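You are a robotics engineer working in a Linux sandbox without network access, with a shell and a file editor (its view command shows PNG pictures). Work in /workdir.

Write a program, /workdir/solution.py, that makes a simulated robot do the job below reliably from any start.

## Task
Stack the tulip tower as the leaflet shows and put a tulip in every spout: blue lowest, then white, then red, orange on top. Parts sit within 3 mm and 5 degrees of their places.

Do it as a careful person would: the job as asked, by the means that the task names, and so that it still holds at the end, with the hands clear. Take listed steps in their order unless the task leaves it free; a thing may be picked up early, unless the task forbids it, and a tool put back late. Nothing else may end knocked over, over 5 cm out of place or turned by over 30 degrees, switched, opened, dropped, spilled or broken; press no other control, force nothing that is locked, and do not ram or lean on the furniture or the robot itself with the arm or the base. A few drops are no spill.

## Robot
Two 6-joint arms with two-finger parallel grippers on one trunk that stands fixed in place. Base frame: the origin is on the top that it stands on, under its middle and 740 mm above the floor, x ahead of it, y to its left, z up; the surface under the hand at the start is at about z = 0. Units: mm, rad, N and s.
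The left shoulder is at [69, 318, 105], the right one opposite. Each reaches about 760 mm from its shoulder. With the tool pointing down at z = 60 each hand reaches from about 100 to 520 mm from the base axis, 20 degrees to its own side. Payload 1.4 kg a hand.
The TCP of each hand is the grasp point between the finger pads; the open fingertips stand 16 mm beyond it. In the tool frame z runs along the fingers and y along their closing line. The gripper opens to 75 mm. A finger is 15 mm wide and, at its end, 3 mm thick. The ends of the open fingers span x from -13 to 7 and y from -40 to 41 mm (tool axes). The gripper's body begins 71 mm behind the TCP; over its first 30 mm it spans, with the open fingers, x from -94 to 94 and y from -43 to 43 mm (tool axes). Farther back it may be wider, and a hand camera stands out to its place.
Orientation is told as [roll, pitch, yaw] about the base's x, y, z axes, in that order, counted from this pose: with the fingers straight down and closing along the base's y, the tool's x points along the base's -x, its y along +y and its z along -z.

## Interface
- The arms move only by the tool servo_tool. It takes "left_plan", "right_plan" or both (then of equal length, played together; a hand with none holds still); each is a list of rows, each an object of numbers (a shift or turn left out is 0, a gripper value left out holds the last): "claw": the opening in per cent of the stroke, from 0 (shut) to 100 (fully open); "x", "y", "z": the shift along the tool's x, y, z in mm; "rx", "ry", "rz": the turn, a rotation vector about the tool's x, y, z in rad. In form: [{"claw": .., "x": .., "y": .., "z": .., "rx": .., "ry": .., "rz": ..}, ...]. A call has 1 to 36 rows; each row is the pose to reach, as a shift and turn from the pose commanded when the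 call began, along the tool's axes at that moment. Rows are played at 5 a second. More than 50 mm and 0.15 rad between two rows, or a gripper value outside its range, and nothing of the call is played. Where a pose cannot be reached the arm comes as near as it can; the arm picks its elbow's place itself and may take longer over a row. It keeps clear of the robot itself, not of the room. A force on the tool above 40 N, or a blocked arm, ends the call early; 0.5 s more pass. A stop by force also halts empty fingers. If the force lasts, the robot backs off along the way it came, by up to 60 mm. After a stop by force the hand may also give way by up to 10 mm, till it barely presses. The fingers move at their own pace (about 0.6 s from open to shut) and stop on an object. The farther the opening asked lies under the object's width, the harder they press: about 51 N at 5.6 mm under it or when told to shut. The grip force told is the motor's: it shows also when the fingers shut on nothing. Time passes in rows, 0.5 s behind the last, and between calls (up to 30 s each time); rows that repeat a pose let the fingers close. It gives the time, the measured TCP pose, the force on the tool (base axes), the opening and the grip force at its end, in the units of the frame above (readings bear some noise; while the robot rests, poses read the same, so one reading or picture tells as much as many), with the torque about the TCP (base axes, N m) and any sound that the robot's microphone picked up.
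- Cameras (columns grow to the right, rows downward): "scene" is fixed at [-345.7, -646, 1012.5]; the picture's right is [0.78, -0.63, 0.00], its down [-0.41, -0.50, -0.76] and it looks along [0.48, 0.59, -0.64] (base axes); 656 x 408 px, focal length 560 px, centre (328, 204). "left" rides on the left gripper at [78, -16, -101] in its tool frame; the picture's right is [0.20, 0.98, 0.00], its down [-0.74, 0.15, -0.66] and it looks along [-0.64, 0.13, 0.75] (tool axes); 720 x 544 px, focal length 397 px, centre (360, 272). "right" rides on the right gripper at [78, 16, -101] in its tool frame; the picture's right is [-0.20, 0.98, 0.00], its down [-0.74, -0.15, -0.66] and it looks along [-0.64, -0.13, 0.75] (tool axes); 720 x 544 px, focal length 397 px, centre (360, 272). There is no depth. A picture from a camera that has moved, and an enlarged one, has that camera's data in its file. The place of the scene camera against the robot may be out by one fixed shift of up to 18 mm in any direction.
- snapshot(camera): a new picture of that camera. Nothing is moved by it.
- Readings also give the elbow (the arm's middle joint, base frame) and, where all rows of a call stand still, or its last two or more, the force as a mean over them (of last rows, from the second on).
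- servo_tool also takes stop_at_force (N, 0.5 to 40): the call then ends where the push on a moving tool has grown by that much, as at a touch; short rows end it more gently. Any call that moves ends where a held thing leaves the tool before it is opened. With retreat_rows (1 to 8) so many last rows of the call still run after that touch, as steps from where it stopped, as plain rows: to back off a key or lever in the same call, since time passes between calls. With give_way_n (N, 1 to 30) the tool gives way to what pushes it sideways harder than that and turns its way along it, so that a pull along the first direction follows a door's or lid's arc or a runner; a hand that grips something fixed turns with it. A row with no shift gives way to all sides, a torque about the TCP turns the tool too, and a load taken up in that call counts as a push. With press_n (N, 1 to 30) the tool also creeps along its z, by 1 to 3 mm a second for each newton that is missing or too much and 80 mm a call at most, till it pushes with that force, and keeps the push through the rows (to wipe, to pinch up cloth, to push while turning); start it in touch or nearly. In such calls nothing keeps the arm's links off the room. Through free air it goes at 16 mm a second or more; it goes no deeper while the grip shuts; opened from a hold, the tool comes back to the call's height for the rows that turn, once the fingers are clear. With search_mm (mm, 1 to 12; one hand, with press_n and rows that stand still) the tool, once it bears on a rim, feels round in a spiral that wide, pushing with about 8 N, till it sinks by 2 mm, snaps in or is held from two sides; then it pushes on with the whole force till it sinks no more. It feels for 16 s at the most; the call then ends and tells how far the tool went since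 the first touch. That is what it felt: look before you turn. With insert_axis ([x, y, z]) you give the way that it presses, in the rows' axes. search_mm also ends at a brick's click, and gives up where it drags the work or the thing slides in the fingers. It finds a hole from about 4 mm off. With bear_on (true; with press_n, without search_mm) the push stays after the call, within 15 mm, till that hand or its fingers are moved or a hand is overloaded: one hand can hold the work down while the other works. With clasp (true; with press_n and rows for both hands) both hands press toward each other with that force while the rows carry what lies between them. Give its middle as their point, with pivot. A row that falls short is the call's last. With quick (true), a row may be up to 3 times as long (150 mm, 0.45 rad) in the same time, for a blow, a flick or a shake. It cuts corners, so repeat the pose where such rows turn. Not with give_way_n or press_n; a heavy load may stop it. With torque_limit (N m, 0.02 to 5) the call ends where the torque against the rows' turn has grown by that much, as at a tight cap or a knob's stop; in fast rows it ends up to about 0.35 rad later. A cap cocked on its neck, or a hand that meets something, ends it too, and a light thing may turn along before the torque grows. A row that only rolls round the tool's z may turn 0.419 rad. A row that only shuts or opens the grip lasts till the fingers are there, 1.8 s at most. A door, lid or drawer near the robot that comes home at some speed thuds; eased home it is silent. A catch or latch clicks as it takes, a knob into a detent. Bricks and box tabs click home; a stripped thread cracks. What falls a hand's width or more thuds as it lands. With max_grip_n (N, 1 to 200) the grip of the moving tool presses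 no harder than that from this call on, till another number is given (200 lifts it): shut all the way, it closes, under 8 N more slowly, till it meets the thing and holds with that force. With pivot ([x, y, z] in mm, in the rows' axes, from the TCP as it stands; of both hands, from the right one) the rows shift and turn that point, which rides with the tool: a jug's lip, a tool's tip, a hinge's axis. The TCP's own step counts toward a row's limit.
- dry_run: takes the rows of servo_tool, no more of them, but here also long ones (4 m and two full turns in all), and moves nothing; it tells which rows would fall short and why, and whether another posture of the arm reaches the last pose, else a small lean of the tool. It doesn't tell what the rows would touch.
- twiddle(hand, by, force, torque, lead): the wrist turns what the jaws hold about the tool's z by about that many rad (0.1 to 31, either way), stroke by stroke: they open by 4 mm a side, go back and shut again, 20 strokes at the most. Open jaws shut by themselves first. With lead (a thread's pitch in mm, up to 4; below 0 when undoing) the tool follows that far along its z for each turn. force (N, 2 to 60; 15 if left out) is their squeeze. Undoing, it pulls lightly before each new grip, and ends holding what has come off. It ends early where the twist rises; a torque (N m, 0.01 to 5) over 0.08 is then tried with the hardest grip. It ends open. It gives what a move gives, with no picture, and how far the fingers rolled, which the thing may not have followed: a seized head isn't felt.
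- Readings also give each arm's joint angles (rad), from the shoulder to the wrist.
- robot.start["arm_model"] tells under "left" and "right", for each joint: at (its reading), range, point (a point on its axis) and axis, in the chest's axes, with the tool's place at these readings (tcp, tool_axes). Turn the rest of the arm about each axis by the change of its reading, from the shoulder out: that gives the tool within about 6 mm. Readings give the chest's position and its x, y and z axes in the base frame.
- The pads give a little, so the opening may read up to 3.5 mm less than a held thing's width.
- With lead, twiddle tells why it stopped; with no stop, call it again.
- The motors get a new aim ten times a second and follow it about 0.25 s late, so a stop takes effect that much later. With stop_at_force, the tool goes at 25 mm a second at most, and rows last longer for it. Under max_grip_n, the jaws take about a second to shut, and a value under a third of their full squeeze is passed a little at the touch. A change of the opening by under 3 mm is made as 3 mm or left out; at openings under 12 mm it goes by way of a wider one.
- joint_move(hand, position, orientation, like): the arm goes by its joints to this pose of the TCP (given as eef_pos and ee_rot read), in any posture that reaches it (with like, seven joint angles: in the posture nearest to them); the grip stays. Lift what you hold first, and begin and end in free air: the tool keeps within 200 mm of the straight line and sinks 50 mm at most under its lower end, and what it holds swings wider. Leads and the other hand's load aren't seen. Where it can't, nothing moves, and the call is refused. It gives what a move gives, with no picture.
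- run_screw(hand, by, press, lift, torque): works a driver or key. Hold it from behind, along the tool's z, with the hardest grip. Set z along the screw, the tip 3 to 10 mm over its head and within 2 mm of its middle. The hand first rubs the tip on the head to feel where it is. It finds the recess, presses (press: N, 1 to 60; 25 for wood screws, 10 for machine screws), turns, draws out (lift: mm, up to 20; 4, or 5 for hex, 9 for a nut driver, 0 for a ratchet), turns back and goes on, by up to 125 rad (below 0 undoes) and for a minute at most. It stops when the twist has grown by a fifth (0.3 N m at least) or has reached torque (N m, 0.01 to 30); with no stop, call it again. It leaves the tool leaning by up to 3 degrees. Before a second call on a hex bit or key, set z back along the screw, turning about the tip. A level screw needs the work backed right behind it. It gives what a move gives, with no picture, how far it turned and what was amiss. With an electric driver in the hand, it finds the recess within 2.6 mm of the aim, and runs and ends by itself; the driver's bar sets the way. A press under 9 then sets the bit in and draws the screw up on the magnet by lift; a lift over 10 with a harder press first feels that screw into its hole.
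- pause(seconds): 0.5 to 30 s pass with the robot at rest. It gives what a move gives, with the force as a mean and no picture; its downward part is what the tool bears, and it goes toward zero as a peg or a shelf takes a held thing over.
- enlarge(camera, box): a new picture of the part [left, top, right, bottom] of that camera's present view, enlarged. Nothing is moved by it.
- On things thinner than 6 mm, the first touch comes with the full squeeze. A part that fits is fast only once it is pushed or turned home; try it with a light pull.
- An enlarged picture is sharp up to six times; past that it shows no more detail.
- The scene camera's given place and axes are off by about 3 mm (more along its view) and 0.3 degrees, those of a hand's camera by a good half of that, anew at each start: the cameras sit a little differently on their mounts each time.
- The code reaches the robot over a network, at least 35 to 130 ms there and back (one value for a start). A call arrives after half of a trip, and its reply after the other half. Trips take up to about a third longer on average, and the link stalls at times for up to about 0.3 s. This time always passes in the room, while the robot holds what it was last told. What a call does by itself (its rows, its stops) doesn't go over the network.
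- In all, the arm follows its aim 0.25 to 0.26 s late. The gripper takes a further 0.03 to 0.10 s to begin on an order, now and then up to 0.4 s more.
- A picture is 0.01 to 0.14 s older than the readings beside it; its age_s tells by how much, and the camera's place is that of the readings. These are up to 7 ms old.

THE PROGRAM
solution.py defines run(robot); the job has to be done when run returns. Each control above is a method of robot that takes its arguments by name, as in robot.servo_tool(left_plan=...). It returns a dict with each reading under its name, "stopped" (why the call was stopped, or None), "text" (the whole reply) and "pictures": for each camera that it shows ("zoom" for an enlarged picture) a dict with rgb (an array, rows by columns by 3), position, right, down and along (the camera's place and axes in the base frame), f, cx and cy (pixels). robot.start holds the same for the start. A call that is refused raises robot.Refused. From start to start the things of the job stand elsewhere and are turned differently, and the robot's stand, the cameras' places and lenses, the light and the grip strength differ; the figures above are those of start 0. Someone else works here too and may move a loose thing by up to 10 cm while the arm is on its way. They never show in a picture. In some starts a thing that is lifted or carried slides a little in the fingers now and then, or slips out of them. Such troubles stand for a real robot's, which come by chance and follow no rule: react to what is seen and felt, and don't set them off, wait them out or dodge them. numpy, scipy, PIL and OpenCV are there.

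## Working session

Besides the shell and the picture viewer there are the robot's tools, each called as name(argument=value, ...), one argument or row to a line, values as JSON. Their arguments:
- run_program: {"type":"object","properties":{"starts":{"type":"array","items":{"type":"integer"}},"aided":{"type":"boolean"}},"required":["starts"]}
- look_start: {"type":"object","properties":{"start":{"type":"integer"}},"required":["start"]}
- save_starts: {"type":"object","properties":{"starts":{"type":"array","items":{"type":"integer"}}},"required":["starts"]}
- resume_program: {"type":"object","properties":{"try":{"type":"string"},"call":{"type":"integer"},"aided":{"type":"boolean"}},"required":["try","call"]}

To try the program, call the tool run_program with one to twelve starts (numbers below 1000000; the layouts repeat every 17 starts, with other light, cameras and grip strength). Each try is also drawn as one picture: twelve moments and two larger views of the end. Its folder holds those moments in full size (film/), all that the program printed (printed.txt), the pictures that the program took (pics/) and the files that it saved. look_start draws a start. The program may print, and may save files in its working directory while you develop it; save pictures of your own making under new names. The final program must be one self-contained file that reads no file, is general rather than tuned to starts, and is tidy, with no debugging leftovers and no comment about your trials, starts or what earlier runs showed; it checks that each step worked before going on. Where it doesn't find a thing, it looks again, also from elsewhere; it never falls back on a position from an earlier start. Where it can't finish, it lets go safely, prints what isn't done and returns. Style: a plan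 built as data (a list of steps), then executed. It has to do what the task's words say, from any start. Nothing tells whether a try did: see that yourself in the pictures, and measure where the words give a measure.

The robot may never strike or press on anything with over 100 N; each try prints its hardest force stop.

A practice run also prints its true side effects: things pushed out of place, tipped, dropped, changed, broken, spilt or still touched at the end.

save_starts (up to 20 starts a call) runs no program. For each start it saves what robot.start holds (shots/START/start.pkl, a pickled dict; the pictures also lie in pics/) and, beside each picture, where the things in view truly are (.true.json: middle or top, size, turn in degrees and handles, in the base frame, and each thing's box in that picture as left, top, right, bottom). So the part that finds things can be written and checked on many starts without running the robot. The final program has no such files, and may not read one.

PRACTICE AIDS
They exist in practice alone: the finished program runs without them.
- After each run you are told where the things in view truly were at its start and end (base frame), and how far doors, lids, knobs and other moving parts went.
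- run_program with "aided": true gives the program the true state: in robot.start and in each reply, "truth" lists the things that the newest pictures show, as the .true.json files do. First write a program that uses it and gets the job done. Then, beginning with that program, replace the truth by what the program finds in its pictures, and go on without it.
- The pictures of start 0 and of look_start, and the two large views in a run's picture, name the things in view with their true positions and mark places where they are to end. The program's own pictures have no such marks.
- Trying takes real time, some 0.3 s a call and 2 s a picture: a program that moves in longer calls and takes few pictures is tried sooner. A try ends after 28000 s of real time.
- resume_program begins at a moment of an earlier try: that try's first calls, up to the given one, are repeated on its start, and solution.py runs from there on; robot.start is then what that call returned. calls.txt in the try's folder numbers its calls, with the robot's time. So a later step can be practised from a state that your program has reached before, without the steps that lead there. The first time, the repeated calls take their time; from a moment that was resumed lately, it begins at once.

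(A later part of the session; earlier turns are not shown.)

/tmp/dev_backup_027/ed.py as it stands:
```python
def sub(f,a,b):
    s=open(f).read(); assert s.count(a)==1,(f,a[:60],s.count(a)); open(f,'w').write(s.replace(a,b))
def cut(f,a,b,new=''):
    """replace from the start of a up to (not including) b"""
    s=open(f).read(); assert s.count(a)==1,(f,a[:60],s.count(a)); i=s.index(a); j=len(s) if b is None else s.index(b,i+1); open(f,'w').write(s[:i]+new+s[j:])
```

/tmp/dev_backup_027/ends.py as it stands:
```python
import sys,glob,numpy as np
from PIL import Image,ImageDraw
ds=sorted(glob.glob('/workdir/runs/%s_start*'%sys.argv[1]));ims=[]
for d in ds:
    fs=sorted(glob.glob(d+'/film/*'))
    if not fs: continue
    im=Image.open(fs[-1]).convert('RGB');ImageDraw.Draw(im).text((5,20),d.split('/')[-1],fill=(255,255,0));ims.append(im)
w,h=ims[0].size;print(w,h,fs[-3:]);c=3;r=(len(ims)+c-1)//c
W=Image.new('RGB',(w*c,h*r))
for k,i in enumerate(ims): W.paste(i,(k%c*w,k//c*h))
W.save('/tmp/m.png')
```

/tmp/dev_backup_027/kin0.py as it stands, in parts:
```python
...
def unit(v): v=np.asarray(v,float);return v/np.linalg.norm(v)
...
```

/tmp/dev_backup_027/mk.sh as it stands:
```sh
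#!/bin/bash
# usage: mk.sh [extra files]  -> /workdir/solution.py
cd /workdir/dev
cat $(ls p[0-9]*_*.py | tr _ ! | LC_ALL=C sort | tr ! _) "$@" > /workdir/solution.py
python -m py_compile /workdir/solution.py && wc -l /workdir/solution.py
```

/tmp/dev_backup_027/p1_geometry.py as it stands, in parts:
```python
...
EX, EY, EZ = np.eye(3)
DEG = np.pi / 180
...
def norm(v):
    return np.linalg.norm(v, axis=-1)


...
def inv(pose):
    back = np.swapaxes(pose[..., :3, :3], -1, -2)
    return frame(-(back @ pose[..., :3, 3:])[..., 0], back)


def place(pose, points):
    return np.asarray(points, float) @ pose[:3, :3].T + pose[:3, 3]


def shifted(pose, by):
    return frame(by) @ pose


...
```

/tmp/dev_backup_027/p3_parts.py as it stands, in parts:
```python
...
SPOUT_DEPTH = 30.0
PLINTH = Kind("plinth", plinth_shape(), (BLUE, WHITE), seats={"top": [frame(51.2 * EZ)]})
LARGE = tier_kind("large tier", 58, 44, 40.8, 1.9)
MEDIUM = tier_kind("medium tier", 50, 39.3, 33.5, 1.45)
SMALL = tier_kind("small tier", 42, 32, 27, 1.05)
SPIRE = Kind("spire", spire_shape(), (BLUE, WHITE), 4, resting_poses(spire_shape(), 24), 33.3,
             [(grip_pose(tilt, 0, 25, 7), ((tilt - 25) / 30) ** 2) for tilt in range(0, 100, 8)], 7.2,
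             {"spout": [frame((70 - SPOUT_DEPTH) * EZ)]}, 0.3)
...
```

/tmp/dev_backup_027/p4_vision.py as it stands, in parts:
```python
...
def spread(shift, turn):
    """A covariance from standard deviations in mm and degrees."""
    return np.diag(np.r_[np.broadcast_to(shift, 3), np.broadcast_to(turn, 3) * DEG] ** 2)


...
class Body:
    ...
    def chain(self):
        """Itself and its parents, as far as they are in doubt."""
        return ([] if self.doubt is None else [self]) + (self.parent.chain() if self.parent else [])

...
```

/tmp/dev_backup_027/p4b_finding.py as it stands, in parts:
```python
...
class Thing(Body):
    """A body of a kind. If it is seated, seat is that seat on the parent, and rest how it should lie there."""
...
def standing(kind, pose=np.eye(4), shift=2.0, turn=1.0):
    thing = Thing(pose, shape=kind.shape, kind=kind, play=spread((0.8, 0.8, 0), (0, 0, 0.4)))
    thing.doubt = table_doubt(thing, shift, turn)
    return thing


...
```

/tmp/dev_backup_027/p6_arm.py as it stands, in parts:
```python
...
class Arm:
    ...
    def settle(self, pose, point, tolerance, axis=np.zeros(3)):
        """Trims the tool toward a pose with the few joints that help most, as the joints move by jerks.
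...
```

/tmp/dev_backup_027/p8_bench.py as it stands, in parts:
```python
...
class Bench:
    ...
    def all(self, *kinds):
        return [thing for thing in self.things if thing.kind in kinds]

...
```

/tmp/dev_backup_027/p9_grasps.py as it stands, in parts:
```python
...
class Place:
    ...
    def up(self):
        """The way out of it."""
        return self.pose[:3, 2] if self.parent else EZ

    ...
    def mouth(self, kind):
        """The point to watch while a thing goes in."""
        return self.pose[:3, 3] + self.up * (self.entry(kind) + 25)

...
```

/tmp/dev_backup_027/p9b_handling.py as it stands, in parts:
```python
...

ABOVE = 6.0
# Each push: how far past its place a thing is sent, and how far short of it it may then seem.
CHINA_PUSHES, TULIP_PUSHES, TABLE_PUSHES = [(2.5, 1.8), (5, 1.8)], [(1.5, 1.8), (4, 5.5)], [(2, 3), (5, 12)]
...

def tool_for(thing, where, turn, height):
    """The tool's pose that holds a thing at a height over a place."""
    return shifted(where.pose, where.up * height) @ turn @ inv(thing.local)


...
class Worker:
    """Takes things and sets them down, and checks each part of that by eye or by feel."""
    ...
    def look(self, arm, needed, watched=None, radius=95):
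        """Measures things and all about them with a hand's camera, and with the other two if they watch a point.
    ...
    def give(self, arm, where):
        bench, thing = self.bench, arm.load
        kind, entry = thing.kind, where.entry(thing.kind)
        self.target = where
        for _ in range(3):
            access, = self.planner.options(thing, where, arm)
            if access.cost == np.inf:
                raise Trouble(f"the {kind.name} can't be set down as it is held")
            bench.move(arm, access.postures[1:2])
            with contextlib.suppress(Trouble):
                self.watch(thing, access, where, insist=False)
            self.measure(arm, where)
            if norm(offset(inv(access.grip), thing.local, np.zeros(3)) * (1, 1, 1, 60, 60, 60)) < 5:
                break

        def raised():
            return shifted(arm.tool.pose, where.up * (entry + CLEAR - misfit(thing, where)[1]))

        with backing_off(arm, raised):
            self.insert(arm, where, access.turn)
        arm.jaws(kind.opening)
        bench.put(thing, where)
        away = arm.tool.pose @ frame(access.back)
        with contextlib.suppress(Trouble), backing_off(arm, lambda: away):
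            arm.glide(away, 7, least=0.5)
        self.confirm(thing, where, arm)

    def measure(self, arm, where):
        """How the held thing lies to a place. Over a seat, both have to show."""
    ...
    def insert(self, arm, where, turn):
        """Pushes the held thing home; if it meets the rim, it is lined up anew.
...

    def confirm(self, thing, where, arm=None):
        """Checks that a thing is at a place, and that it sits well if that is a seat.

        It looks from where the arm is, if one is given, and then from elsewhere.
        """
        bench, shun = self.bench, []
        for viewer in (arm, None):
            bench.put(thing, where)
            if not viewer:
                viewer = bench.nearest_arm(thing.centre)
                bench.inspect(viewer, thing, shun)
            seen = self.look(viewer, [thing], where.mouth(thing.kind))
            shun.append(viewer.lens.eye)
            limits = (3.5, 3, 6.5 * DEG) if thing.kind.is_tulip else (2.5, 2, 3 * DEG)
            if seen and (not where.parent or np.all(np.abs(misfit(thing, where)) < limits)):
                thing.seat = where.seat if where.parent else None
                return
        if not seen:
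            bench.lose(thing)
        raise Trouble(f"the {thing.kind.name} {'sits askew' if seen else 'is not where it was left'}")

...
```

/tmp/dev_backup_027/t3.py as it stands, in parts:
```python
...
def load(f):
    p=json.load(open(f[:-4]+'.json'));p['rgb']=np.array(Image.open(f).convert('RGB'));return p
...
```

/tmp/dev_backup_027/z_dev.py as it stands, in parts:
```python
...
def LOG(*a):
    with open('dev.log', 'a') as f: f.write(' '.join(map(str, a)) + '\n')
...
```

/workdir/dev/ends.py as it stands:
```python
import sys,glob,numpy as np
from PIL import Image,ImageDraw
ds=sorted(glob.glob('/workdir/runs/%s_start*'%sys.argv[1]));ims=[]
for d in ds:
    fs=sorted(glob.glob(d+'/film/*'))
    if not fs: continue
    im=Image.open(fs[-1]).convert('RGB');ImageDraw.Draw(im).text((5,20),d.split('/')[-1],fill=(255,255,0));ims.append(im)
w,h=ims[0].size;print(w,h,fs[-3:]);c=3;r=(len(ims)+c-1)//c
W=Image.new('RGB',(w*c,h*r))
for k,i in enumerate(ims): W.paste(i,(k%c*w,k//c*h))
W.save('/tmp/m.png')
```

```bash
cd /workdir/dev; cat p4_vision.py
```

```text
# ---------------------------------------------------------------- vision: fitting shapes to pictures

PLAIN = 0.42
SWELL = 1.5


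def ramp(value, low, high):
    return np.clip((value - low) / (high - low), 0, 1)


def tones(rgb):
    """Brightness on a log scale, and the lead of blue over red and of green over both, as shares of it."""
    red, green, blue = np.moveaxis(rgb, -1, 0)
    light = (red + green + blue) / 3 + 12
    return np.array([np.log(light), (blue - red) / light, (green - (red + blue) / 2) / light])


def spread(shift, turn):
    """A covariance from standard deviations in mm and degrees."""
    return np.diag(np.r_[np.broadcast_to(shift, 3), np.broadcast_to(turn, 3) * DEG] ** 2)


@dataclass(eq=False)
class Body:
    """A pose on a parent. Its doubt is a covariance of steps about the pivot, in the parent's axes.

    Its play is the doubt about what may change unseen.
    """
    local: np.ndarray
    doubt: np.ndarray = None
    shape: Shape = None
    pivot: np.ndarray = None
    parent: object = None
    play: np.ndarray = 0

    @property
    def pose(self):
        return self.local if self.parent is None else self.parent.pose @ self.local

    @property
    def anchor(self):
        return place(self.local, self.shape.middle if self.pivot is None else self.pivot)

    @property
    def centre(self):
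        return place(self.pose, self.shape.middle)

    def chain(self):
        """Itself and its parents, as far as they are in doubt."""
        return ([] if self.doubt is None else [self]) + (self.parent.chain() if self.parent else [])

    def lever(self, points):
        """The shift of each point for a step of this body."""
        base = np.eye(4) if self.parent is None else self.parent.pose
        arms = place(inv(base), points) - self.anchor
        turns = np.cross(np.eye(3), arms[:, None]).transpose(0, 2, 1)
        return base[:3, :3] @ np.concatenate([np.broadcast_to(np.eye(3), turns.shape), turns], 2)


def camera_pose(picture):
    axes = np.array([picture[name] for name in ("right", "down", "along")], float).T
    return frame(picture["position"], rot(rotvec(axes)))


class Lens:
    """How a camera's picture maps the room."""

    def __init__(self, name, picture, camera):
        self.name, self.camera = name, camera
        self.f, self.centre = picture["f"], np.array([picture["cx"], picture["cy"]]) - 0.5
        self.size = np.array(np.shape(picture["rgb"])[1::-1])

    @property
    def pose(self):
        return self.camera.pose

    @property
    def eye(self):
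        return self.pose[:3, 3]

    def at(self, pose):
        moved = copy.copy(self)
        moved.camera = Body(pose)
        return moved

    def project(self, points):
        local = (points - self.eye) @ self.pose[:3, :3]
        return local[..., :2] / np.maximum(local[..., 2:], 1) * self.f + self.centre

    def rays(self, pixels):
        return unit(np.c_[(pixels - self.centre) / self.f, np.ones(len(pixels))] @ self.pose[:3, :3].T)

    def shows(self, pixels, margin=2):
        return np.all((pixels >= margin) & (pixels < self.size - margin), -1)

    def scale(self, points):
        """Pixels to a mm."""
        return self.f / norm(points - self.eye)

    def sees(self, points, solids, depth=0.0):
        """Which points lie in the picture with nothing before them, or nothing nearer than depth."""
        free = solids.cast(self.eye, unit(points - self.eye))[0] > norm(points - self.eye) - depth
        return free & self.shows(self.project(points))


class View(Lens):
    """A picture, and for each pixel how well it fits each paint."""

    def __init__(self, name, picture, camera):
        super().__init__(name, picture, camera)
        self.rgb = np.asarray(picture["rgb"], np.float32)
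        self.smooth = cv2.GaussianBlur(self.rgb, (0, 0), 0.8)
        (red, green, blue), (light, cool, leafy) = cv2.split(self.smooth), tones(self.smooth)
        light = np.exp(light)
        hue = (green - blue) / np.maximum(red - blue, 1)
        warm = ramp(-cool, 0.5, 0.9)
        paint = [np.ones_like(light)] * 11
        paint[WHITE] = ramp(-abs(cool), -0.5, -0.22) * ramp(light, 45, 85)
        paint[BLUE] = ramp(cool, 0.1, 0.4)
        paint[GREEN] = ramp(leafy, 0.1, 0.25) * ramp((green - red) / light, -0.18, -0.06)
        paint[RED] = warm * ramp(-hue, -0.2, -0.1)
        paint[ORANGE] = ramp(-cool, 0.8, 1.2) * ramp(hue, 0.1, 0.2) * ramp(-hue, -0.62, -0.5)
        paint[YELLOW] = ramp(-cool, 0.8, 1.1) * ramp(hue, 0.55, 0.68)
        paint[BEECH] = np.maximum(ramp(-cool, 0.15, 0.35) * ramp(hue, 0.35, 0.48), ramp(light, 240, 255))
        paint[BLACK] = ramp(-light, -110, -60) * ramp(-abs(cool), -0.45, -0.25)
        paint[PAINTED] = np.maximum(paint[WHITE], 0.7 * paint[BLUE])
        paint[BLOSSOM] = np.max([paint[k] for k in TULIPS], 0)
        self.paint = np.array(paint)

    def paint_at(self, paints, pixels):
        x, y = np.moveaxis(np.clip(np.rint(pixels).astype(int), 0, self.size - 1), -1, 0)
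        return self.paint[paints, y, x]

    def agreement(self, edges, pixels, gap):
        """How well the paints on the two sides of pixels (edges by any number) are those expected."""
        step = edges.normals[:, None] * gap
        first, second = edges.paints[:, :1], edges.paints[:, 1:]
        a, b = self.paint_at(first, pixels - step), self.paint_at(second, pixels + step)
        spill_a = self.paint_at(first, pixels + step) * (first != OTHER)
        spill_b = self.paint_at(second, pixels - step) * (second != OTHER)
        spill = np.where((first == OTHER) | (second == OTHER), spill_a + spill_b, spill_a * spill_b)
        return a * b * (1 - 0.75 * spill) * self.shows(pixels)


class Edges:
    """The edge points of a shape that a view can see, with the paints expected on their two sides."""

    def __init__(self, view, shape, pose, solids, most=500):
        rows = shape.edges(place(inv(pose), view.eye))
        points = place(pose, rows[:, :3])
        tangents, towards, facing = (rows[:, k:k + 3] @ pose[:3, :3].T for k in (3, 6, 9))
        sight, pixels = unit(points - view.eye), view.project(points)
        painted = norm(facing) > 0
        keep = np.flatnonzero(view.shows(pixels, -0.15 * view.size[1]) & (norm(np.cross(sight, tangents)) > 0.25)
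                              & (~painted | (np.sum(sight * facing, 1) < -0.25)))
        if len(keep) > 3 * most:
            keep = keep[np.sort(np.argsort(keep * 0.618034 % 1)[:3 * most])]
        points, pixels, painted = points[keep], pixels[keep], painted[keep]
        normals = unit(view.project(points + 0.1 * tangents[keep]) - pixels)[:, ::-1] * [-1, 1]
        normals[np.sum((view.project(points + 0.1 * towards[keep]) - pixels) * normals, 1) < 0] *= -1
        depth = norm(points - view.eye)
        gap = normals * np.maximum(1.1 * view.f / depth, 0.7)[:, None]
        hit, which = solids.cast(view.eye, view.rays(np.r_[pixels - gap, pixels + gap]))
        hit, which = hit.reshape(2, -1).T - depth[:, None], which.reshape(2, -1).T
        paints = np.where(which < 0, OTHER, solids.paints[which])
        paints[painted] = WHITE, BLUE
        paints[(paints == BEECH) & ~np.isin(paints[:, ::-1], (BEECH, OTHER))] = OTHER
        plain = np.where(paints == PAINTED, WHITE, paints)
        alike = plain[:, 0] == plain[:, 1]
        clear = solids.cast(view.eye, unit(points - view.eye), 0.7)[0] > depth - 0.3
        seen = clear & (hit.max(1) > -4) & (hit.min(1) > -9) & (hit.min(1) < 6) & (plain != BLACK).all(1)
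        seen = np.flatnonzero(seen)
        seen = seen[np.sort(np.argsort(seen * 0.618034 % 1)[:most])]
        self.rows, self.points, self.pixels, self.normals = keep[seen], points[seen], pixels[seen], normals[seen]
        self.paints, self.weights = paints[seen], np.where(alike, 0.3, 1.0)[seen]
        self.sided = norm(towards[self.rows]) > 0
        self.scale = view.f / np.median(depth) if len(depth) else 1.0

    def pull(self, view):
        """Pixels along each normal for a shift of its point."""
        local = (self.points - view.eye) @ view.pose[:3, :3]
        pull = np.c_[self.normals, -np.sum(self.normals * local[:, :2], 1) / local[:, 2]] * view.f / local[:, 2:]
        return pull @ view.pose[:3, :3].T

    def profile(self, view, reach, step):
        """Offsets along the normals, how sharply the picture changes there, and how well its paints agree."""
        offsets = np.arange(-reach - step, reach + 1.5 * step, step)
        pixels = (self.pixels[:, None] + self.normals[:, None] * offsets[:, None]).astype(np.float32)
        aside = (self.normals[:, None, ::-1] * [1.2, -1.2]).astype(np.float32)
        rgb = sum(cv2.remap(view.smooth, pixels + k * aside, None, cv2.INTER_LINEAR, borderMode=cv2.BORDER_REPLICATE)
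                  for k in (-1, 0, 1)) / 3
        tone = np.moveaxis(tones(rgb), 0, -1) * (1, 0.9, 1.2)
        change = norm(tone[:, 2:] - tone[:, :-2]) / min(step, 1.5)
        steep = change ** 0.35 * norm(rgb[:, 2:] - rgb[:, :-2]) ** 0.65
        peak = steep / (ndimage.maximum_filter1d(steep, 2 * round(1.5 / step) + 1) + 1e-6)
        strength = change ** 2 / (change ** 2 + 0.15 ** 2) * peak ** 6
        gap = max(1.8, step, min(0.7 * self.scale, 3))
        return offsets[1:-1], strength, view.agreement(self, pixels[:, 1:-1], gap)


def match(view, edges, blur):
    """For each edge: the offset to the picture's edge within about blur pixels, the trust in it, and its score.

    The score asks less of the paints than the trust does, as shadows and glare change them.
    """
    blur = max(blur, 0.7 * edges.scale)
    offsets, strength, agreement = edges.profile(view, 2.5 * blur + 1, max(0.5, blur / 5))
    strength = strength * np.exp(-0.5 * (offsets / blur) ** 2)
    trust = strength * (0.04 + 0.96 * agreement)
    sharp = trust ** 2 + 1e-12
    return sharp @ offsets / sharp.sum(1), trust.max(1), np.max(strength * (0.65 + 0.35 * agreement), 1)


def best_shifts(view, groups, reach, warps=np.zeros((1, 1, 2))):
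    """The shifts in the picture that lay groups of edges best on its paints, and how well they lie then.

    They share a shift of up to reach pixels, and differ by one of the warps (groups by any number).
    """
    step = max(reach / 14, 1.2)
    half = int(reach / step)
    cells = np.indices((2 * half + 1,) * 2).reshape(2, -1).T
    grid, score = (cells - half) * step, 0
    for edges, warp in zip(groups, warps):
        field = edges.weights @ view.agreement(edges, edges.pixels[:, None] + grid, 1.2 * step)
        score += ndimage.map_coordinates(field.reshape(2 * half + 1, -1), (cells[:, None] + warp / step).T, order=1,
                                         mode="nearest")
    warp, cell = np.unravel_index(np.argmax(score * (1 - 0.15 * (norm(grid) / reach) ** 2)), score.shape)
    return grid[cell] + warps[:, warp], score[warp, cell] / (sum(edges.weights.sum() for edges in groups) + 5)


def unswollen(values, weights):
    """Values without most of their weighted mean: blur and light make all outlines swell or shrink together."""
    total = weights.sum() + 1e-9
    return values - (1 - (1 + SWELL ** 2 * total) ** -0.5) * np.multiply.outer(weights > 0, weights @ values / total)


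def solids_of(bodies):
    return Solids((body.shape, body.pose) for body in bodies)


@dataclass
class Search:
    """Coarse steps that range over shares of the doubt, then fine ones within so many pixels.

    Slack is how many times its play is added to the doubt of a free-standing body.
    """
    scopes: tuple
    blurs: tuple
    slack: float = 0.0


class Fit:
    """Moves the doubtful bodies and cameras till the shapes lie on the pictures' edges.

    Sightings are pairs of a view and bodies that are sought in it together, as far off as the doubt allows.
    Others are bodies that may hide them.
    """

    def __init__(self, sightings, others, search):
        self.sightings, self.views = sightings, list(dict.fromkeys(view for view, _ in sightings))
        sought = [body for _, bodies in sightings for body in bodies]
        free = dict.fromkeys(link for body in sought + [view.camera for view in self.views] for link in body.chain())
        self.slots = {body: slice(6 * k, 6 * k + 6) for k, body in enumerate(free)}
        self.bodies, self.rng = dict.fromkeys(sought + list(others)), np.random.default_rng(0)
        self.before, self.found = self.state(), {}
        self.run(search)

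    def state(self):
        return {body: (body.local, body.doubt) for body in self.slots}

    def restore(self, state):
        for body, (local, doubt) in state.items():
            body.local, body.doubt = local, doubt

    def run(self, search):
        self.doubt = linalg.block_diag(*[doubt + search.slack * body.play * (body.parent is None)
                                         for body, (_, doubt) in self.before.items()])
        known, self.found = np.linalg.inv(self.doubt), {}
        for scope, blur in [(scope, 0) for scope in search.scopes] + [(0, blur) for blur in search.blurs]:
            normal, solids = known.copy(), solids_of(self.bodies)
            pull = known @ np.ravel([offset(body.local, self.before[body][0], body.anchor) for body in self.slots])
            for view, bodies in self.sightings:
                for rows, gaps, weights in self.measure(view, bodies, solids, scope, blur):
                    normal += rows.T @ (rows * weights[:, None])
                    pull += rows.T @ (weights * gaps)
            doubt = np.linalg.inv(normal)
            for body, slot in self.slots.items():
                body.local, body.doubt = nudged(body.local, doubt[slot] @ pull, body.anchor), doubt[slot, slot]

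    def improve(self, search, afresh=()):
        """Searches on, for some bodies afresh, and goes back to the present poses unless that is clearly better."""
        state, found, score = self.state(), self.found, self.score()
        self.restore({body: self.before[body] for body in afresh})
        self.run(search)
        if self.score() < score + 0.015:
            self.restore(state)
            self.found = found

    def measure(self, view, bodies, solids, scope, blur):
        """Rows of the least squares problem; without blur, from a search for all the bodies at once."""
        near = [body for body in bodies
                if view.shows(view.project(body.centre), -body.shape.reach * view.scale(body.centre))]
        most = min(1200 // (len(near) + 2), 360) // (1 if blur else 2)
        groups = {body: Edges(view, body.shape, body.pose, solids, most) for body in near}
        groups = {body: edges for body, edges in groups.items() if len(edges.points)}
        self.found.update({(view, body): np.zeros(3) for body in bodies})
        shifts = self.seek(view, groups, scope) if groups and scope else {}
        for body, edges in groups.items():
            gaps, trust, score = match(view, edges, blur) if blur else (edges.normals @ shifts[body], 1.0, 1.0)
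            expected = edges.weights * view.shows(edges.pixels)
            self.found[view, body] = np.array([np.sum(expected * value) for value in (1, trust, score)])
            rows = (edges.pull(view)[:, None] @ self.relative(body, view.camera, edges.points))[:, 0]
            weights = expected * trust / (2 + (0.5 * edges.scale) ** 2 + ((blur or 8) - 1.5) ** 2)
            yield *(unswollen(values, weights * edges.sided) for values in (rows, gaps)), weights

    def seek(self, view, groups, scope):
        """The shift in the picture of each body's edges, from among those that the doubt allows."""
        steps = self.rng.multivariate_normal(0 * self.doubt[0], self.doubt, 120, check_valid="ignore")
        steps *= np.linspace(0, 1, len(steps))[:, None] ** 0.3 * scope * 1.3
        middles = {body: edges.points.mean(0)[None] for body, edges in groups.items()}
        moves = np.array([view.project(middle + steps @ self.relative(body, view.camera, middle)[0].T)
                          - view.project(middle) for body, middle in middles.items()])
        sizes = [edges.weights.sum() for edges in groups.values()]
        common, scale = np.average(moves, 0, sizes), np.average([edges.scale for edges in groups.values()], 0, sizes)
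        reach = min(4 * scope * scale + 3 * common.std(0).max(), 100 * scale)
        return dict(zip(groups, best_shifts(view, groups.values(), reach, moves - common)[0]))

    def relative(self, body, other, points):
        """The shift of points of one body against another, for steps of all that is fitted."""
        rows = np.zeros((len(points), 3, 6 * len(self.slots)))
        for owner, sign in ((body, 1), (other, -1)):
            for link in owner.chain():
                if link in self.slots:
                    rows[..., self.slots[link]] += sign * link.lever(points)
        return rows

    def tally(self, bodies=None, view=None):
        """How many edges should show, and the sums of their trust and score; of some bodies or one view if given."""
        return sum((row for (seer, body), row in self.found.items()
                    if view in (None, seer) and (bodies is None or body in bodies)), np.zeros(3))

    def score(self, bodies=None, view=None):
        count, _, score = self.tally(bodies, view)
        return score / (count + 8)

    def shows(self, bodies=None, view=None):
        """Whether bodies show plainly in a view, or in any."""
        return any(self.score(bodies, each) > PLAIN for each in ([view] if view else self.views))

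    def denies(self, bodies=None, view=None):
        """Whether bodies should show and don't."""
        return self.tally(bodies, view)[0] > 45 and not self.shows(bodies, view)

    def dissent(self, view):
        """The share of a view's edges that belong to bodies which it denies."""
        denied = [body for body in self.bodies if self.denies([body], view)]
        return self.tally(denied, view)[0] / (self.tally(view=view)[0] + 1)
```

```bash
cd /workdir/runs/027_start228; python /workdir/mont.py /tmp/m.png 2 1.0 fits/106_right.jpg fits/108_right.jpg fits/109_right.jpg fits/110_right.jpg; cat /workdir/dev/cs.py /workdir/dev/cases.py
```

```text
from dv import *
KINDS = {k.name: k for k in CHINA + list(TULIPS.values()) + [SOME_TULIP, HOLDER, LEAFLET]}
def cases(d):
    f=open(d+'/cases.pkl','rb')
    while 1:
        try: yield pickle.load(f)
        except EOFError: return
_b={}
def restore(d,c,views=None):
    if d not in _b:
        class R: start=pickle.load(open(d+'/calls.pkl','rb'))
        _b[d]=Bench(R)
    b=_b[d];b.rng=np.random.default_rng(0);b.missing={};b.scene.camera.local=c['scene']
    b.things=[Thing(l,D,KINDS[n].shape,pv,None,pl,KINDS[n],s,None if s is None else seated(KINDS[n],None,s).rest) for n,l,D,pv,p,s,pl in c['things']]
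    for t,row in zip(b.things,c['things']):
        p=row[4];t.parent=p and (b.things[p[1]] if p[0]=='t' else b.arms[p[1]].tool)
    b.leaflet=(b.all(LEAFLET) or [None])[0]
    for a,(e,D,m,w,g,l) in zip(b.arms,c['arms']): a.errors,a.doubt,a.motors,a.way,a.gap=e,D,m,w,g;a.aim=m;a.load=None if l is None else b.things[l];a.predict()
    cam=lambda n:Body(np.eye(4),spread(2,0.03),pivot=np.zeros(3),parent=b.scene.camera) if n=='scene' else next(a.camera for a in b.arms if a.name==n)
    if views is None: views=[View(n,dict(p,rgb=cv2.imdecode(p['rgb'],1)),cam(n)) for n,p in c['views']]
    else:
        for v in views: v.camera=cam(v.name)
    return b,views,[[b.things[i] for i in g] for g in c['groups']],[b.things[i] for i in c['needed']]
def case(d,k): return next(c for c in cases(d) if c['k']==k)
"""python cases.py rundir... : replay and dump every top-level fit as plain data -> rundir/cases.pkl"""
import sys,os,pickle; sys.path.insert(0,'/workdir/dev'); os.makedirs('/tmp/rp',exist_ok=True)
from rp import *
import io,contextlib
for d in [os.path.abspath(x) for x in sys.argv[1:]]:
    cwd=os.getcwd();os.chdir('/tmp/rp')
    ns=load(d);ns['DRAW']=False;R=Replay(d);B=ns['Bench'];old=B.fit;depth=[0];out=open(d+'/cases.pkl','wb')
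    V=ns['View'];vi=V.__init__
    def init(s,name,picture,camera): vi(s,name,picture,camera);s.picture=picture
    V.__init__=init
    def fit(b,views,groups,needed=(),*k):
        if depth[0]: return old(b,views,groups,needed,*k)
        th=b.things;tools=[a.tool for a in b.arms]
        par=lambda t:None if t.parent is None else ('t',th.index(t.parent)) if t.parent in th else ('a',tools.index(t.parent))
        f=sys._getframe(1);names=[]
        while f: names.append(f.f_code.co_name);f=f.f_back
        c=dict(k=int(repr(ns['_count'])[6:-1]),n=R.n,stack=names[:5],things=[(t.kind.name,t.local,t.doubt,t.pivot,par(t),t.seat,t.play) for t in th],
            arms=[(a.errors,a.doubt,a.motors,a.way,a.gap,th.index(a.load) if a.load else None) for a in b.arms],scene=b.scene.camera.local,
            views=[(v.name,dict(v.picture,rgb=cv2.imencode('.png',v.picture['rgb'])[1])) for v in views],groups=[[th.index(t) for t in g] for g in groups],needed=[th.index(t) for t in needed])
        c=pickle.loads(pickle.dumps(c))
        depth[0]=1
        try: r=old(b,views,groups,needed,*k)
        finally: depth[0]=0
        c['ok']=r is not None;pickle.dump(c,out);return r
    B.fit=fit
    with contextlib.redirect_stdout(io.StringIO()):
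        try: ns['run'](R)
        except End: print('END',file=sys.stderr)
    out.close();os.chdir(cwd)
```

View /tmp/m.png

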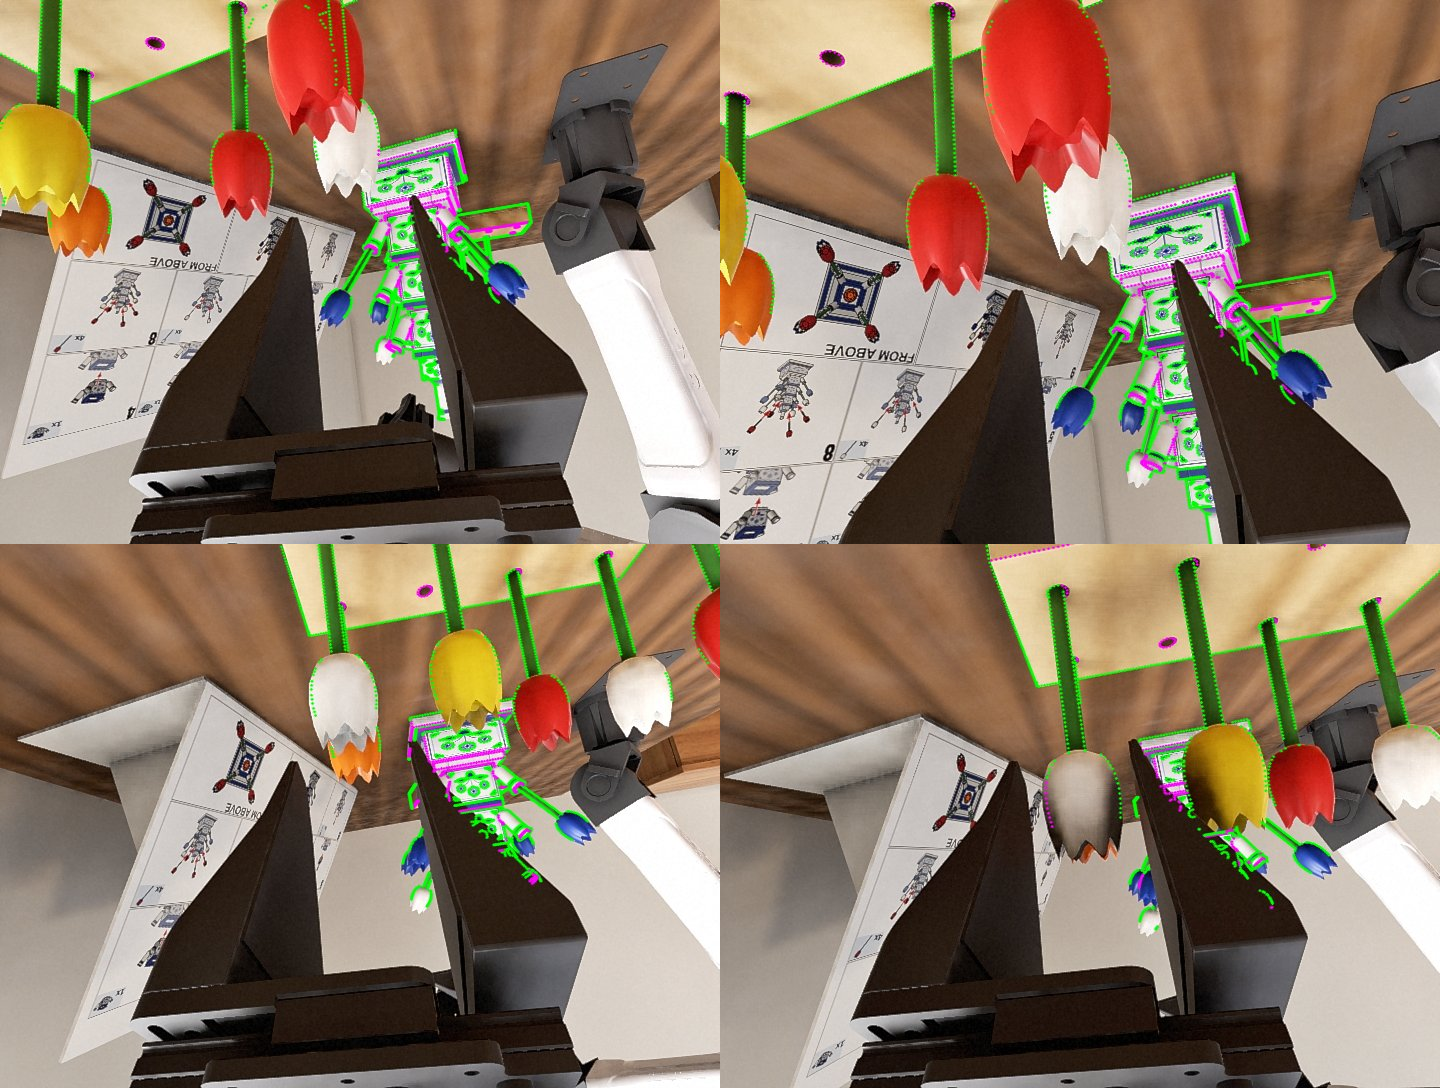

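```bash
cd /workdir/dev; cat > /tmp/e.py <<'EOF'
from ed import *
sub('p4b_finding.py','''    thing = Thing(pose, shape=kind.shape, kind=kind, play=spread((0.8, 0.8, 0), (0, 0, 0.4)))
''','''    play = spread((0.8, 0.8, 0), (0, 0, 0.12 if kind is PLINTH else 0.4))
    thing = Thing(pose, shape=kind.shape, kind=kind, play=play)
''')
sub('p9b_handling.py','''def tool_for(thing''','''def skew(part):
    """How far a part of the tower is turned out of square with the lowest one."""
    pose = inv(part.chain()[-1].pose) @ part.pose
    return (np.arctan2(pose[1, 0], pose[0, 0]) + np.pi / 4) % (np.pi / 2) - np.pi / 4


def tool_for(thing''')
sub('p9b_handling.py','''            self.insert(arm, where, access.turn)
''','''            self.insert(arm, where, access.turn)
        if where.parent and where.up[2] < 0.9:
            with contextlib.suppress(Trouble):
                self.square_up(arm, where)
''')
sub('p9b_handling.py','''    def confirm(self''','''    def square_up(self, arm, where):
        """A tulip that goes into a leaning spout may turn the tier in its seat. While still held, it turns it back."""
        tier, bore = where.parent, SPOUT_DEPTH / 2 * EZ
        for _ in range(3):
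            if abs(skew(tier)) < SQUARE:
                break
            across, middle = unit(np.cross(EZ, where.up)), place(where.pose, bore)
            slack = (middle - place(arm.load.pose, bore)) @ across - 0.5 * np.sign(skew(tier))
            shift = np.clip(slack - skew(tier) * norm((middle - tier.centre)[:2]), -3, 3) * across
            arm.settle(shifted(arm.tool.pose, shift), middle, 0.6, where.up)
            self.measure(arm, where)

    def confirm(self''')
sub('p9b_handling.py','ABOVE = 6.0\n','ABOVE, SQUARE = 6.0, 1.7 * DEG\n')
EOF
PYTHONPATH=. python /tmp/e.py
cat > x6.py <<'EOF'
_sq = Worker.square_up
def _s(self, arm, where):
    t = where.parent; a = skew(t) / DEG; n = self.bench.robot.n
    try: _sq(self, arm, where)
    finally: LOG('   SKEW', t.kind.name, '%.1f -> %.1f' % (a, skew(t) / DEG), 'calls', self.bench.robot.n - n, ' '.join('%.1f' % (skew(p) / DEG) for p in self.bench.all(LARGE, MEDIUM, SMALL, SPIRE)))
Worker.square_up = _s
EOF
./mk.sh z_dev.py x5.py x6.py; export OMP_NUM_THREADS=1 OPENBLAS_NUM_THREADS=1; mkdir -p /tmp/smoke; cd /tmp/smoke; rm -rf *; python /tmp/smoke.py /workdir/runs/026_start207 160 2>&1 | tail -5
```

```text
2368 /workdir/solution.py
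DIVERGED at 37 snapshot joint_move
end at 36
hello
```

```bash
cd /workdir/dev; cat > /tmp/e.py <<'EOF'
from ed import *
sub('p9b_handling.py','''            arm.settle(shifted(arm.tool.pose, shift), middle, 0.6, where.up)
            self.measure(arm, where)
''','''            arm.settle(shifted(arm.tool.pose, shift), middle, 0.6, where.up)
            self.look(arm, [arm.load, tier], where.mouth(arm.load.kind))
''')
EOF
PYTHONPATH=. python /tmp/e.py; ./mk.sh z_dev.py x5.py x6.py
```

```text
2368 /workdir/solution.py
```

run_program(
  starts=[220,221,222,223],
)

```text
start 220: the program ran to its end; ended at 1241 s after 695 calls; force stops 0; side effects: none; picture: runs/028_start220/film.png
truly, at the start (base frame, mm): large tower tier middle [193.0, 206.0, 29.0], turned 67.0 degrees; medium tower tier middle [477.0, 352.0, 29.0], turned -115.0 degrees; small tower tier middle [529.0, 605.0, 29.0], turned 114.0 degrees; tower spire middle [298.0, 148.0, 35.0], turned 158.0 degrees; blue wooden tulip middle [225.0, 440.0, 66.0], turned -70.0 degrees; blue wooden tulip middle [329.0, -53.0, 66.0], turned -121.0 degrees; blue wooden tulip middle [327.0, 429.0, 66.0], turned -70.0 degrees; blue wooden tulip middle [266.0, -69.0, 66.0], turned -121.0 degrees; white wooden tulip middle [284.0, 413.0, 66.0], turned -70.0 degrees; white wooden tulip middle [250.0, -5.0, 66.0], turned -121.0 degrees; white wooden tulip middle [355.0, 488.0, 66.0], turned -70.0 degrees; white wooden tulip middle [344.0, -116.0, 66.0], turned -121.0 degrees; red wooden tulip middle [311.0, 472.0, 66.0], turned -70.0 degrees; red wooden tulip middle [222.0, -42.0, 66.0], turned -121.0 degrees; red wooden tulip middle [370.0, 445.0, 66.0], turned -70.0 degrees; red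 wooden tulip middle [289.0, -29.0, 66.0], turned -121.0 degrees
truly, at the end (base frame, mm): large tower tier middle [340.0, 250.0, 80.0], turned 91.0 degrees; medium tower tier middle [340.0, 250.0, 130.0], turned -89.0 degrees; small tower tier middle [341.0, 251.0, 180.0], turned 91.0 degrees; tower spire middle [340.0, 250.0, 236.0], turned -179.0 degrees; blue wooden tulip middle [285.0, 192.0, 117.0], turned -173.0 degrees; blue wooden tulip middle [397.0, 308.0, 117.0], turned -62.0 degrees; blue wooden tulip middle [283.0, 307.0, 117.0], turned -50.0 degrees; blue wooden tulip middle [399.0, 195.0, 117.0], turned -145.0 degrees; white wooden tulip middle [286.0, 302.0, 167.0], turned -1.0 degrees; white wooden tulip middle [395.0, 199.0, 167.0], turned -116.0 degrees; white wooden tulip middle [392.0, 305.0, 167.0], turned -86.0 degrees; white wooden tulip middle [288.0, 196.0, 167.0], turned -95.0 degrees; red wooden tulip middle [291.0, 299.0, 217.0], turned -89.0 degrees; red wooden tulip middle [391.0, 202.0, 217.0], turned -120.0 degrees; red wooden tulip middle [292.0, 201.0, 217.0], turned -108.0 degrees; red wooden tulip middle [389.0, 300.0, 217.0], turned -62.0 degrees
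Trying again, as the small tier is not where it was.
The tower is stacked, with a tulip in every spout.

start 221: the program ran to its end; ended at 1247 s after 686 calls; force stops 0; side effects: none; picture: runs/028_start221/film.png
truly, at the start (base frame, mm): large tower tier middle [140.0, 34.0, 29.0], turned -172.0 degrees; medium tower tier middle [432.0, 218.0, 29.0], turned -9.0 degrees; small tower tier middle [513.0, 347.0, 29.0], turned -11.0 degrees; tower spire middle [331.0, 260.0, 35.0], turned 34.0 degrees; blue wooden tulip middle [198.0, 406.0, 66.0], turned -60.0 degrees; blue wooden tulip middle [273.0, -85.0, 66.0], turned -77.0 degrees; blue wooden tulip middle [301.0, 412.0, 66.0], turned -60.0 degrees; blue wooden tulip middle [238.0, -140.0, 66.0], turned -77.0 degrees; white wooden tulip middle [261.0, 389.0, 66.0], turned -60.0 degrees; white wooden tulip middle [183.0, -105.0, 66.0], turned -77.0 degrees; white wooden tulip middle [318.0, 475.0, 66.0], turned -60.0 degrees; white wooden tulip middle [328.0, -119.0, 66.0], turned -77.0 degrees; red wooden tulip middle [278.0, 452.0, 66.0], turned -60.0 degrees; red wooden tulip middle [189.0, -151.0, 66.0], turned -77.0 degrees; red wooden tulip middle [341.0, 435.0, 66.0], turned -60.0 degrees; red wooden tulip middle [228.0, -95.0, 66.0], turned -77.0 degrees
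truly, at the end (base frame, mm): large tower tier middle [290.0, 150.0, 80.0], turned -90.0 degrees; medium tower tier middle [290.0, 150.0, 130.0], turned 1.0 degrees; small tower tier middle [290.0, 151.0, 180.0], turned 0.0 degrees; tower spire middle [289.0, 151.0, 236.0], turned 0.0 degrees; blue wooden tulip middle [346.0, 208.0, 117.0], turned -129.0 degrees; blue wooden tulip middle [233.0, 93.0, 117.0], turned -27.0 degrees; blue wooden tulip middle [233.0, 208.0, 117.0], turned -92.0 degrees; blue wooden tulip middle [347.0, 93.0, 117.0], turned -92.0 degrees; white wooden tulip middle [236.0, 202.0, 167.0], turned -83.0 degrees; white wooden tulip middle [237.0, 97.0, 167.0], turned -96.0 degrees; white wooden tulip middle [342.0, 203.0, 167.0], turned -72.0 degrees; white wooden tulip middle [344.0, 98.0, 167.0], turned -39.0 degrees; red wooden tulip middle [241.0, 200.0, 217.0], turned -125.0 degrees; red wooden tulip middle [241.0, 101.0, 217.0], turned -49.0 degrees; red wooden tulip middle [339.0, 199.0, 217.0], turned -96.0 degrees; red wooden tulip middle [339.0, 102.0, 217.0], turned -83.0 degrees
The tower is stacked, with a tulip in every spout.

start 222: the program ran to its end; ended at 1321 s after 703 calls; force stops 0; side effects: none; picture: runs/028_start222/film.png
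truly, at the start (base frame, mm): large tower tier middle [121.0, -124.0, 29.0], turned -125.0 degrees; medium tower tier middle [445.0, 128.0, 29.0], turned -6.0 degrees; small tower tier middle [199.0, 64.0, 29.0], turned -160.0 degrees; tower spire middle [474.0, -99.0, 35.0], turned 150.0 degrees; blue wooden tulip middle [325.0, 295.0, 66.0], turned -61.0 degrees; blue wooden tulip middle [264.0, -393.0, 66.0], turned -118.0 degrees; blue wooden tulip middle [428.0, 300.0, 66.0], turned -61.0 degrees; blue wooden tulip middle [202.0, -413.0, 66.0], turned -118.0 degrees; white wooden tulip middle [387.0, 278.0, 66.0], turned -61.0 degrees; white wooden tulip middle [182.0, -351.0, 66.0], turned -118.0 degrees; white wooden tulip middle [445.0, 363.0, 66.0], turned -61.0 degrees; white wooden tulip middle [283.0, -455.0, 66.0], turned -118.0 degrees; red wooden tulip middle [405.0, 340.0, 66.0], turned -61.0 degrees; red wooden tulip middle [157.0, -389.0, 66.0], turned -118.0 degrees; red wooden tulip middle [468.0, 323.0, 66.0], turned -61.0 degrees; red wooden tulip middle [223.0, -372.0, 66.0], turned -118.0 degrees
truly, at the end (base frame, mm): large tower tier middle [340.0, -50.0, 80.0], turned -180.0 degrees; medium tower tier middle [341.0, -50.0, 130.0], turned -90.0 degrees; small tower tier middle [342.0, -50.0, 180.0], turned -179.0 degrees; tower spire middle [341.0, -51.0, 236.0], turned 91.0 degrees; blue wooden tulip middle [397.0, 8.0, 118.0], turned -75.0 degrees; blue wooden tulip middle [397.0, -107.0, 117.0], turned -92.0 degrees; blue wooden tulip middle [283.0, 7.0, 117.0], turned -145.0 degrees; blue wooden tulip middle [284.0, -107.0, 117.0], turned -55.0 degrees; white wooden tulip middle [288.0, 4.0, 167.0], turned -92.0 degrees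; white wooden tulip middle [395.0, -102.0, 167.0], turned -83.0 degrees; white wooden tulip middle [394.0, 4.0, 167.0], turned -87.0 degrees; white wooden tulip middle [288.0, -102.0, 167.0], turned -3.0 degrees; red wooden tulip middle [292.0, -2.0, 217.0], turned -123.0 degrees; red wooden tulip middle [294.0, -101.0, 217.0], turned -26.0 degrees; red wooden tulip middle [390.0, 0.0, 217.0], turned -95.0 degrees; red wooden tulip middle [391.0, -98.0, 217.0], turned -5.0 degrees
The tower is stacked, with a tulip in every spout.

start 223: the program ran to its end; ended at 1409 s after 802 calls; force stops 0; side effects: none; picture: runs/028_start223/film.png
truly, at the start (base frame, mm): large tower tier middle [151.0, 444.0, 29.0], turned -150.0 degrees; medium tower tier middle [435.0, 570.0, 29.0], turned 47.0 degrees; small tower tier middle [438.0, 201.0, 29.0], turned -93.0 degrees; tower spire middle [383.0, -60.0, 35.0], turned -61.0 degrees; blue wooden tulip middle [183.0, 621.0, 66.0], turned -93.0 degrees; blue wooden tulip middle [263.0, 13.0, 66.0], turned -84.0 degrees; blue wooden tulip middle [273.0, 571.0, 66.0], turned -93.0 degrees; blue wooden tulip middle [222.0, -37.0, 66.0], turned -84.0 degrees; white wooden tulip middle [227.0, 573.0, 66.0], turned -93.0 degrees; white wooden tulip middle [171.0, 3.0, 66.0], turned -84.0 degrees; white wooden tulip middle [321.0, 615.0, 66.0], turned -93.0 degrees; white wooden tulip middle [313.0, -28.0, 66.0], turned -84.0 degrees; red wooden tulip middle [275.0, 617.0, 66.0], turned -93.0 degrees; red wooden tulip middle [171.0, -43.0, 66.0], turned -84.0 degrees; red wooden tulip middle [217.0, 8.0, 66.0], turned -84.0 degrees; orange wooden tulip middle [303.0, 18.0, 66.0], turned -84.0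 degrees
truly, at the end (base frame, mm): large tower tier middle [290.0, 301.0, 80.0], turned 90.0 degrees; medium tower tier middle [290.0, 302.0, 130.0], turned 0.0 degrees; small tower tier middle [290.0, 302.0, 180.0], turned -90.0 degrees; tower spire middle [290.0, 303.0, 236.0], turned 0.0 degrees; blue wooden tulip middle [347.0, 357.0, 117.0], turned -97.0 degrees; blue wooden tulip middle [233.0, 244.0, 117.0], turned -88.0 degrees; blue wooden tulip middle [346.0, 243.0, 117.0], turned 173.0 degrees; blue wooden tulip middle [232.0, 358.0, 117.0], turned 63.0 degrees; white wooden tulip middle [343.0, 354.0, 167.0], turned -135.0 degrees; white wooden tulip middle [343.0, 249.0, 167.0], turned -118.0 degrees; white wooden tulip middle [237.0, 354.0, 167.0], turned -146.0 degrees; white wooden tulip middle [237.0, 248.0, 167.0], turned -27.0 degrees; red wooden tulip middle [241.0, 352.0, 217.0], turned -7.0 degrees; red wooden tulip middle [338.0, 253.0, 217.0], turned -90.0 degrees; red wooden tulip middle [339.0, 351.0, 217.0], turned -97.0 degrees; red wooden tulip middle [241.0, 253.0, 217.0], turned -56.0 degrees
Trying again, as the medium tier is not where it was.
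Trying again, as the blue tulip can't be set down as it is held.
The orange tulip has slipped from the hand.
Trying again, as the left arm stopped: stopped in row 14 (left hand): the held thing left the tool; the commanded pose is now the measured one.
The tower is stacked, with a tulip in every spout.
```

```bash
cd /workdir/runs; for d in 028_*; do echo $d; grep -h "SKEW\|TROUBLE\|REJ" $d/dev.log | cut -c1-150; done; python /workdir/dev/ends.py 028
```

```text
028_start220
  fit 37 REJECTED
TROUBLE 146 Trying again, as the small tier is not where it was.
   SKEW large tier 0.7 -> 0.7 calls 0 1.5 1.0 1.0 0.7
   SKEW large tier 0.6 -> 0.6 calls 0 0.5 0.7 0.6 0.6
   SKEW large tier 0.9 -> 0.9 calls 0 1.0 1.0 1.0 0.9
   SKEW large tier 0.8 -> 0.8 calls 0 0.8 0.9 0.9 0.8
   SKEW medium tier 1.2 -> 1.2 calls 0 1.0 1.2 1.2 0.7
   SKEW medium tier 1.7 -> 1.7 calls 0 1.8 1.9 1.7 0.8
   SKEW medium tier 1.5 -> 1.5 calls 0 0.6 1.5 1.5 0.5
   SKEW medium tier 2.0 -> 1.5 calls 10 1.5 1.5 1.5 1.0
   SKEW small tier 1.0 -> 1.0 calls 0 0.6 1.0 1.5 0.6
   SKEW small tier 1.5 -> 1.5 calls 0 1.7 1.5 0.9 0.3
   SKEW small tier 2.1 -> 0.7 calls 4 0.4 0.7 1.0 0.5
   SKEW small tier 0.4 -> 0.4 calls 0 0.0 0.4 0.9 0.4
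TROUBLE 695 The tower is stacked, with a tulip in every spout.
028_start221
   SKEW large tier -0.4 -> -0.4 calls 0 -0.9 -0.8 -0.8 -0.4
   SKEW large tier 0.3 -> 0.3 calls 0 0.1 0.0 0.2 0.3
   SKEW large tier 0.4 -> 0.4 calls 0 -0.1 0.1 0.2 0.4
   SKEW large tier 0.2 -> 0.2 calls 0 0.2 -0.1 0.1 0.2
   SKEW medium tier -0.0 -> -0.0 calls 0 -0.5 -0.2 -0.0 0.3
   SKEW medium tier 0.2 -> 0.2 calls 0 0.3 0.1 0.2 0.3
   SKEW medium tier 1.0 -> 1.0 calls 0 0.6 0.8 1.0 0.3
   SKEW medium tier 0.8 -> 0.8 calls 0 0.9 0.7 0.8 0.1
   SKEW small tier 0.4 -> 0.4 calls 0 0.5 0.4 0.7 0.2
   SKEW small tier 0.8 -> 0.8 calls 0 1.2 0.8 0.4 0.1
   SKEW small tier 1.4 -> 1.4 calls 0 1.6 1.4 0.7 0.2
   SKEW small tier 0.0 -> 0.0 calls 0 0.2 0.0 0.7 0.2
TROUBLE 686 The tower is stacked, with a tulip in every spout.
028_start222
   SKEW large tier -0.1 -> -0.1 calls 0 0.1 0.4 -0.1 -0.1
   SKEW large tier -0.1 -> -0.1 calls 0 0.3 0.3 -0.1 -0.1
   SKEW large tier 0.1 -> 0.1 calls 0 0.4 0.6 0.1 0.1
   SKEW large tier -0.0 -> -0.0 calls 0 0.0 0.2 0.0 -0.0
   SKEW medium tier -0.2 -> -0.2 calls 0 0.2 0.1 -0.2 -0.1
   SKEW medium tier -0.3 -> -0.3 calls 0 0.5 0.0 -0.3 -0.1
   SKEW medium tier -0.2 -> -0.2 calls 0 -0.1 0.0 -0.2 0.1
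   SKEW medium tier -0.0 -> -0.0 calls 0 0.2 0.2 -0.0 0.1
   SKEW small tier 0.9 -> 0.9 calls 0 0.6 0.9 -0.1 0.1
   SKEW small tier 0.8 -> 0.8 calls 0 1.0 0.8 -0.0 0.1
   SKEW small tier 1.2 -> 1.2 calls 0 1.3 1.2 -0.0 -0.1
   SKEW small tier 1.4 -> 1.4 calls 0 1.7 1.4 0.3 0.0
TROUBLE 703 The tower is stacked, with a tulip in every spout.
028_start223
  fit 23 REJECTED
TROUBLE 96 Trying again, as the medium tier is not where it was.
   SKEW large tier -0.2 -> -0.2 calls 0 -0.0 0.5 0.2 -0.2
TROUBLE 291 Trying again, as the blue tulip can't be set down as it is held.
   SKEW large tier -0.2 -> -0.2 calls 0 0.4 0.4 0.1 -0.2
   SKEW large tier -0.3 -> -0.3 calls 0 0.4 0.6 0.3 -0.3
   SKEW large tier -0.2 -> -0.2 calls 0 0.2 0.5 0.2 -0.2
   SKEW medium tier -0.4 -> -0.4 calls 0 -0.3 -0.1 -0.4 -0.3
   SKEW medium tier -0.4 -> -0.4 calls 0 -0.1 -0.2 -0.4 -0.3
   SKEW medium tier -0.1 -> -0.1 calls 0 0.1 0.1 -0.1 0.1
   SKEW medium tier -0.0 -> -0.0 calls 0 0.0 0.2 -0.0 -0.1
   SKEW small tier 0.5 -> 0.5 calls 0 0.6 0.5 0.0 -0.1
   SKEW small tier 0.4 -> 0.4 calls 0 0.7 0.4 -0.0 0.1
   SKEW small tier 1.8 -> 1.1 calls 11 1.0 1.1 -0.1 -0.1
   SKEW small tier -0.6 -> -0.6 calls 0 -0.4 -0.6 -0.3 -0.3
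TROUBLE 719 The orange tulip has slipped from the hand.
TROUBLE 719 Trying again, as the left arm stopped: stopped in row 14 (left hand): the held thing left the tool; the commanded pose is now the measured
TROUBLE 802 The tower is stacked, with a tulip in every spout.
640 400 ['/workdir/runs/028_start223/film/09_1025s.png', '/workdir/runs/028_start223/film/10_1268s.png', '/workdir/runs/028_start223/film/11_1409s.png']
```

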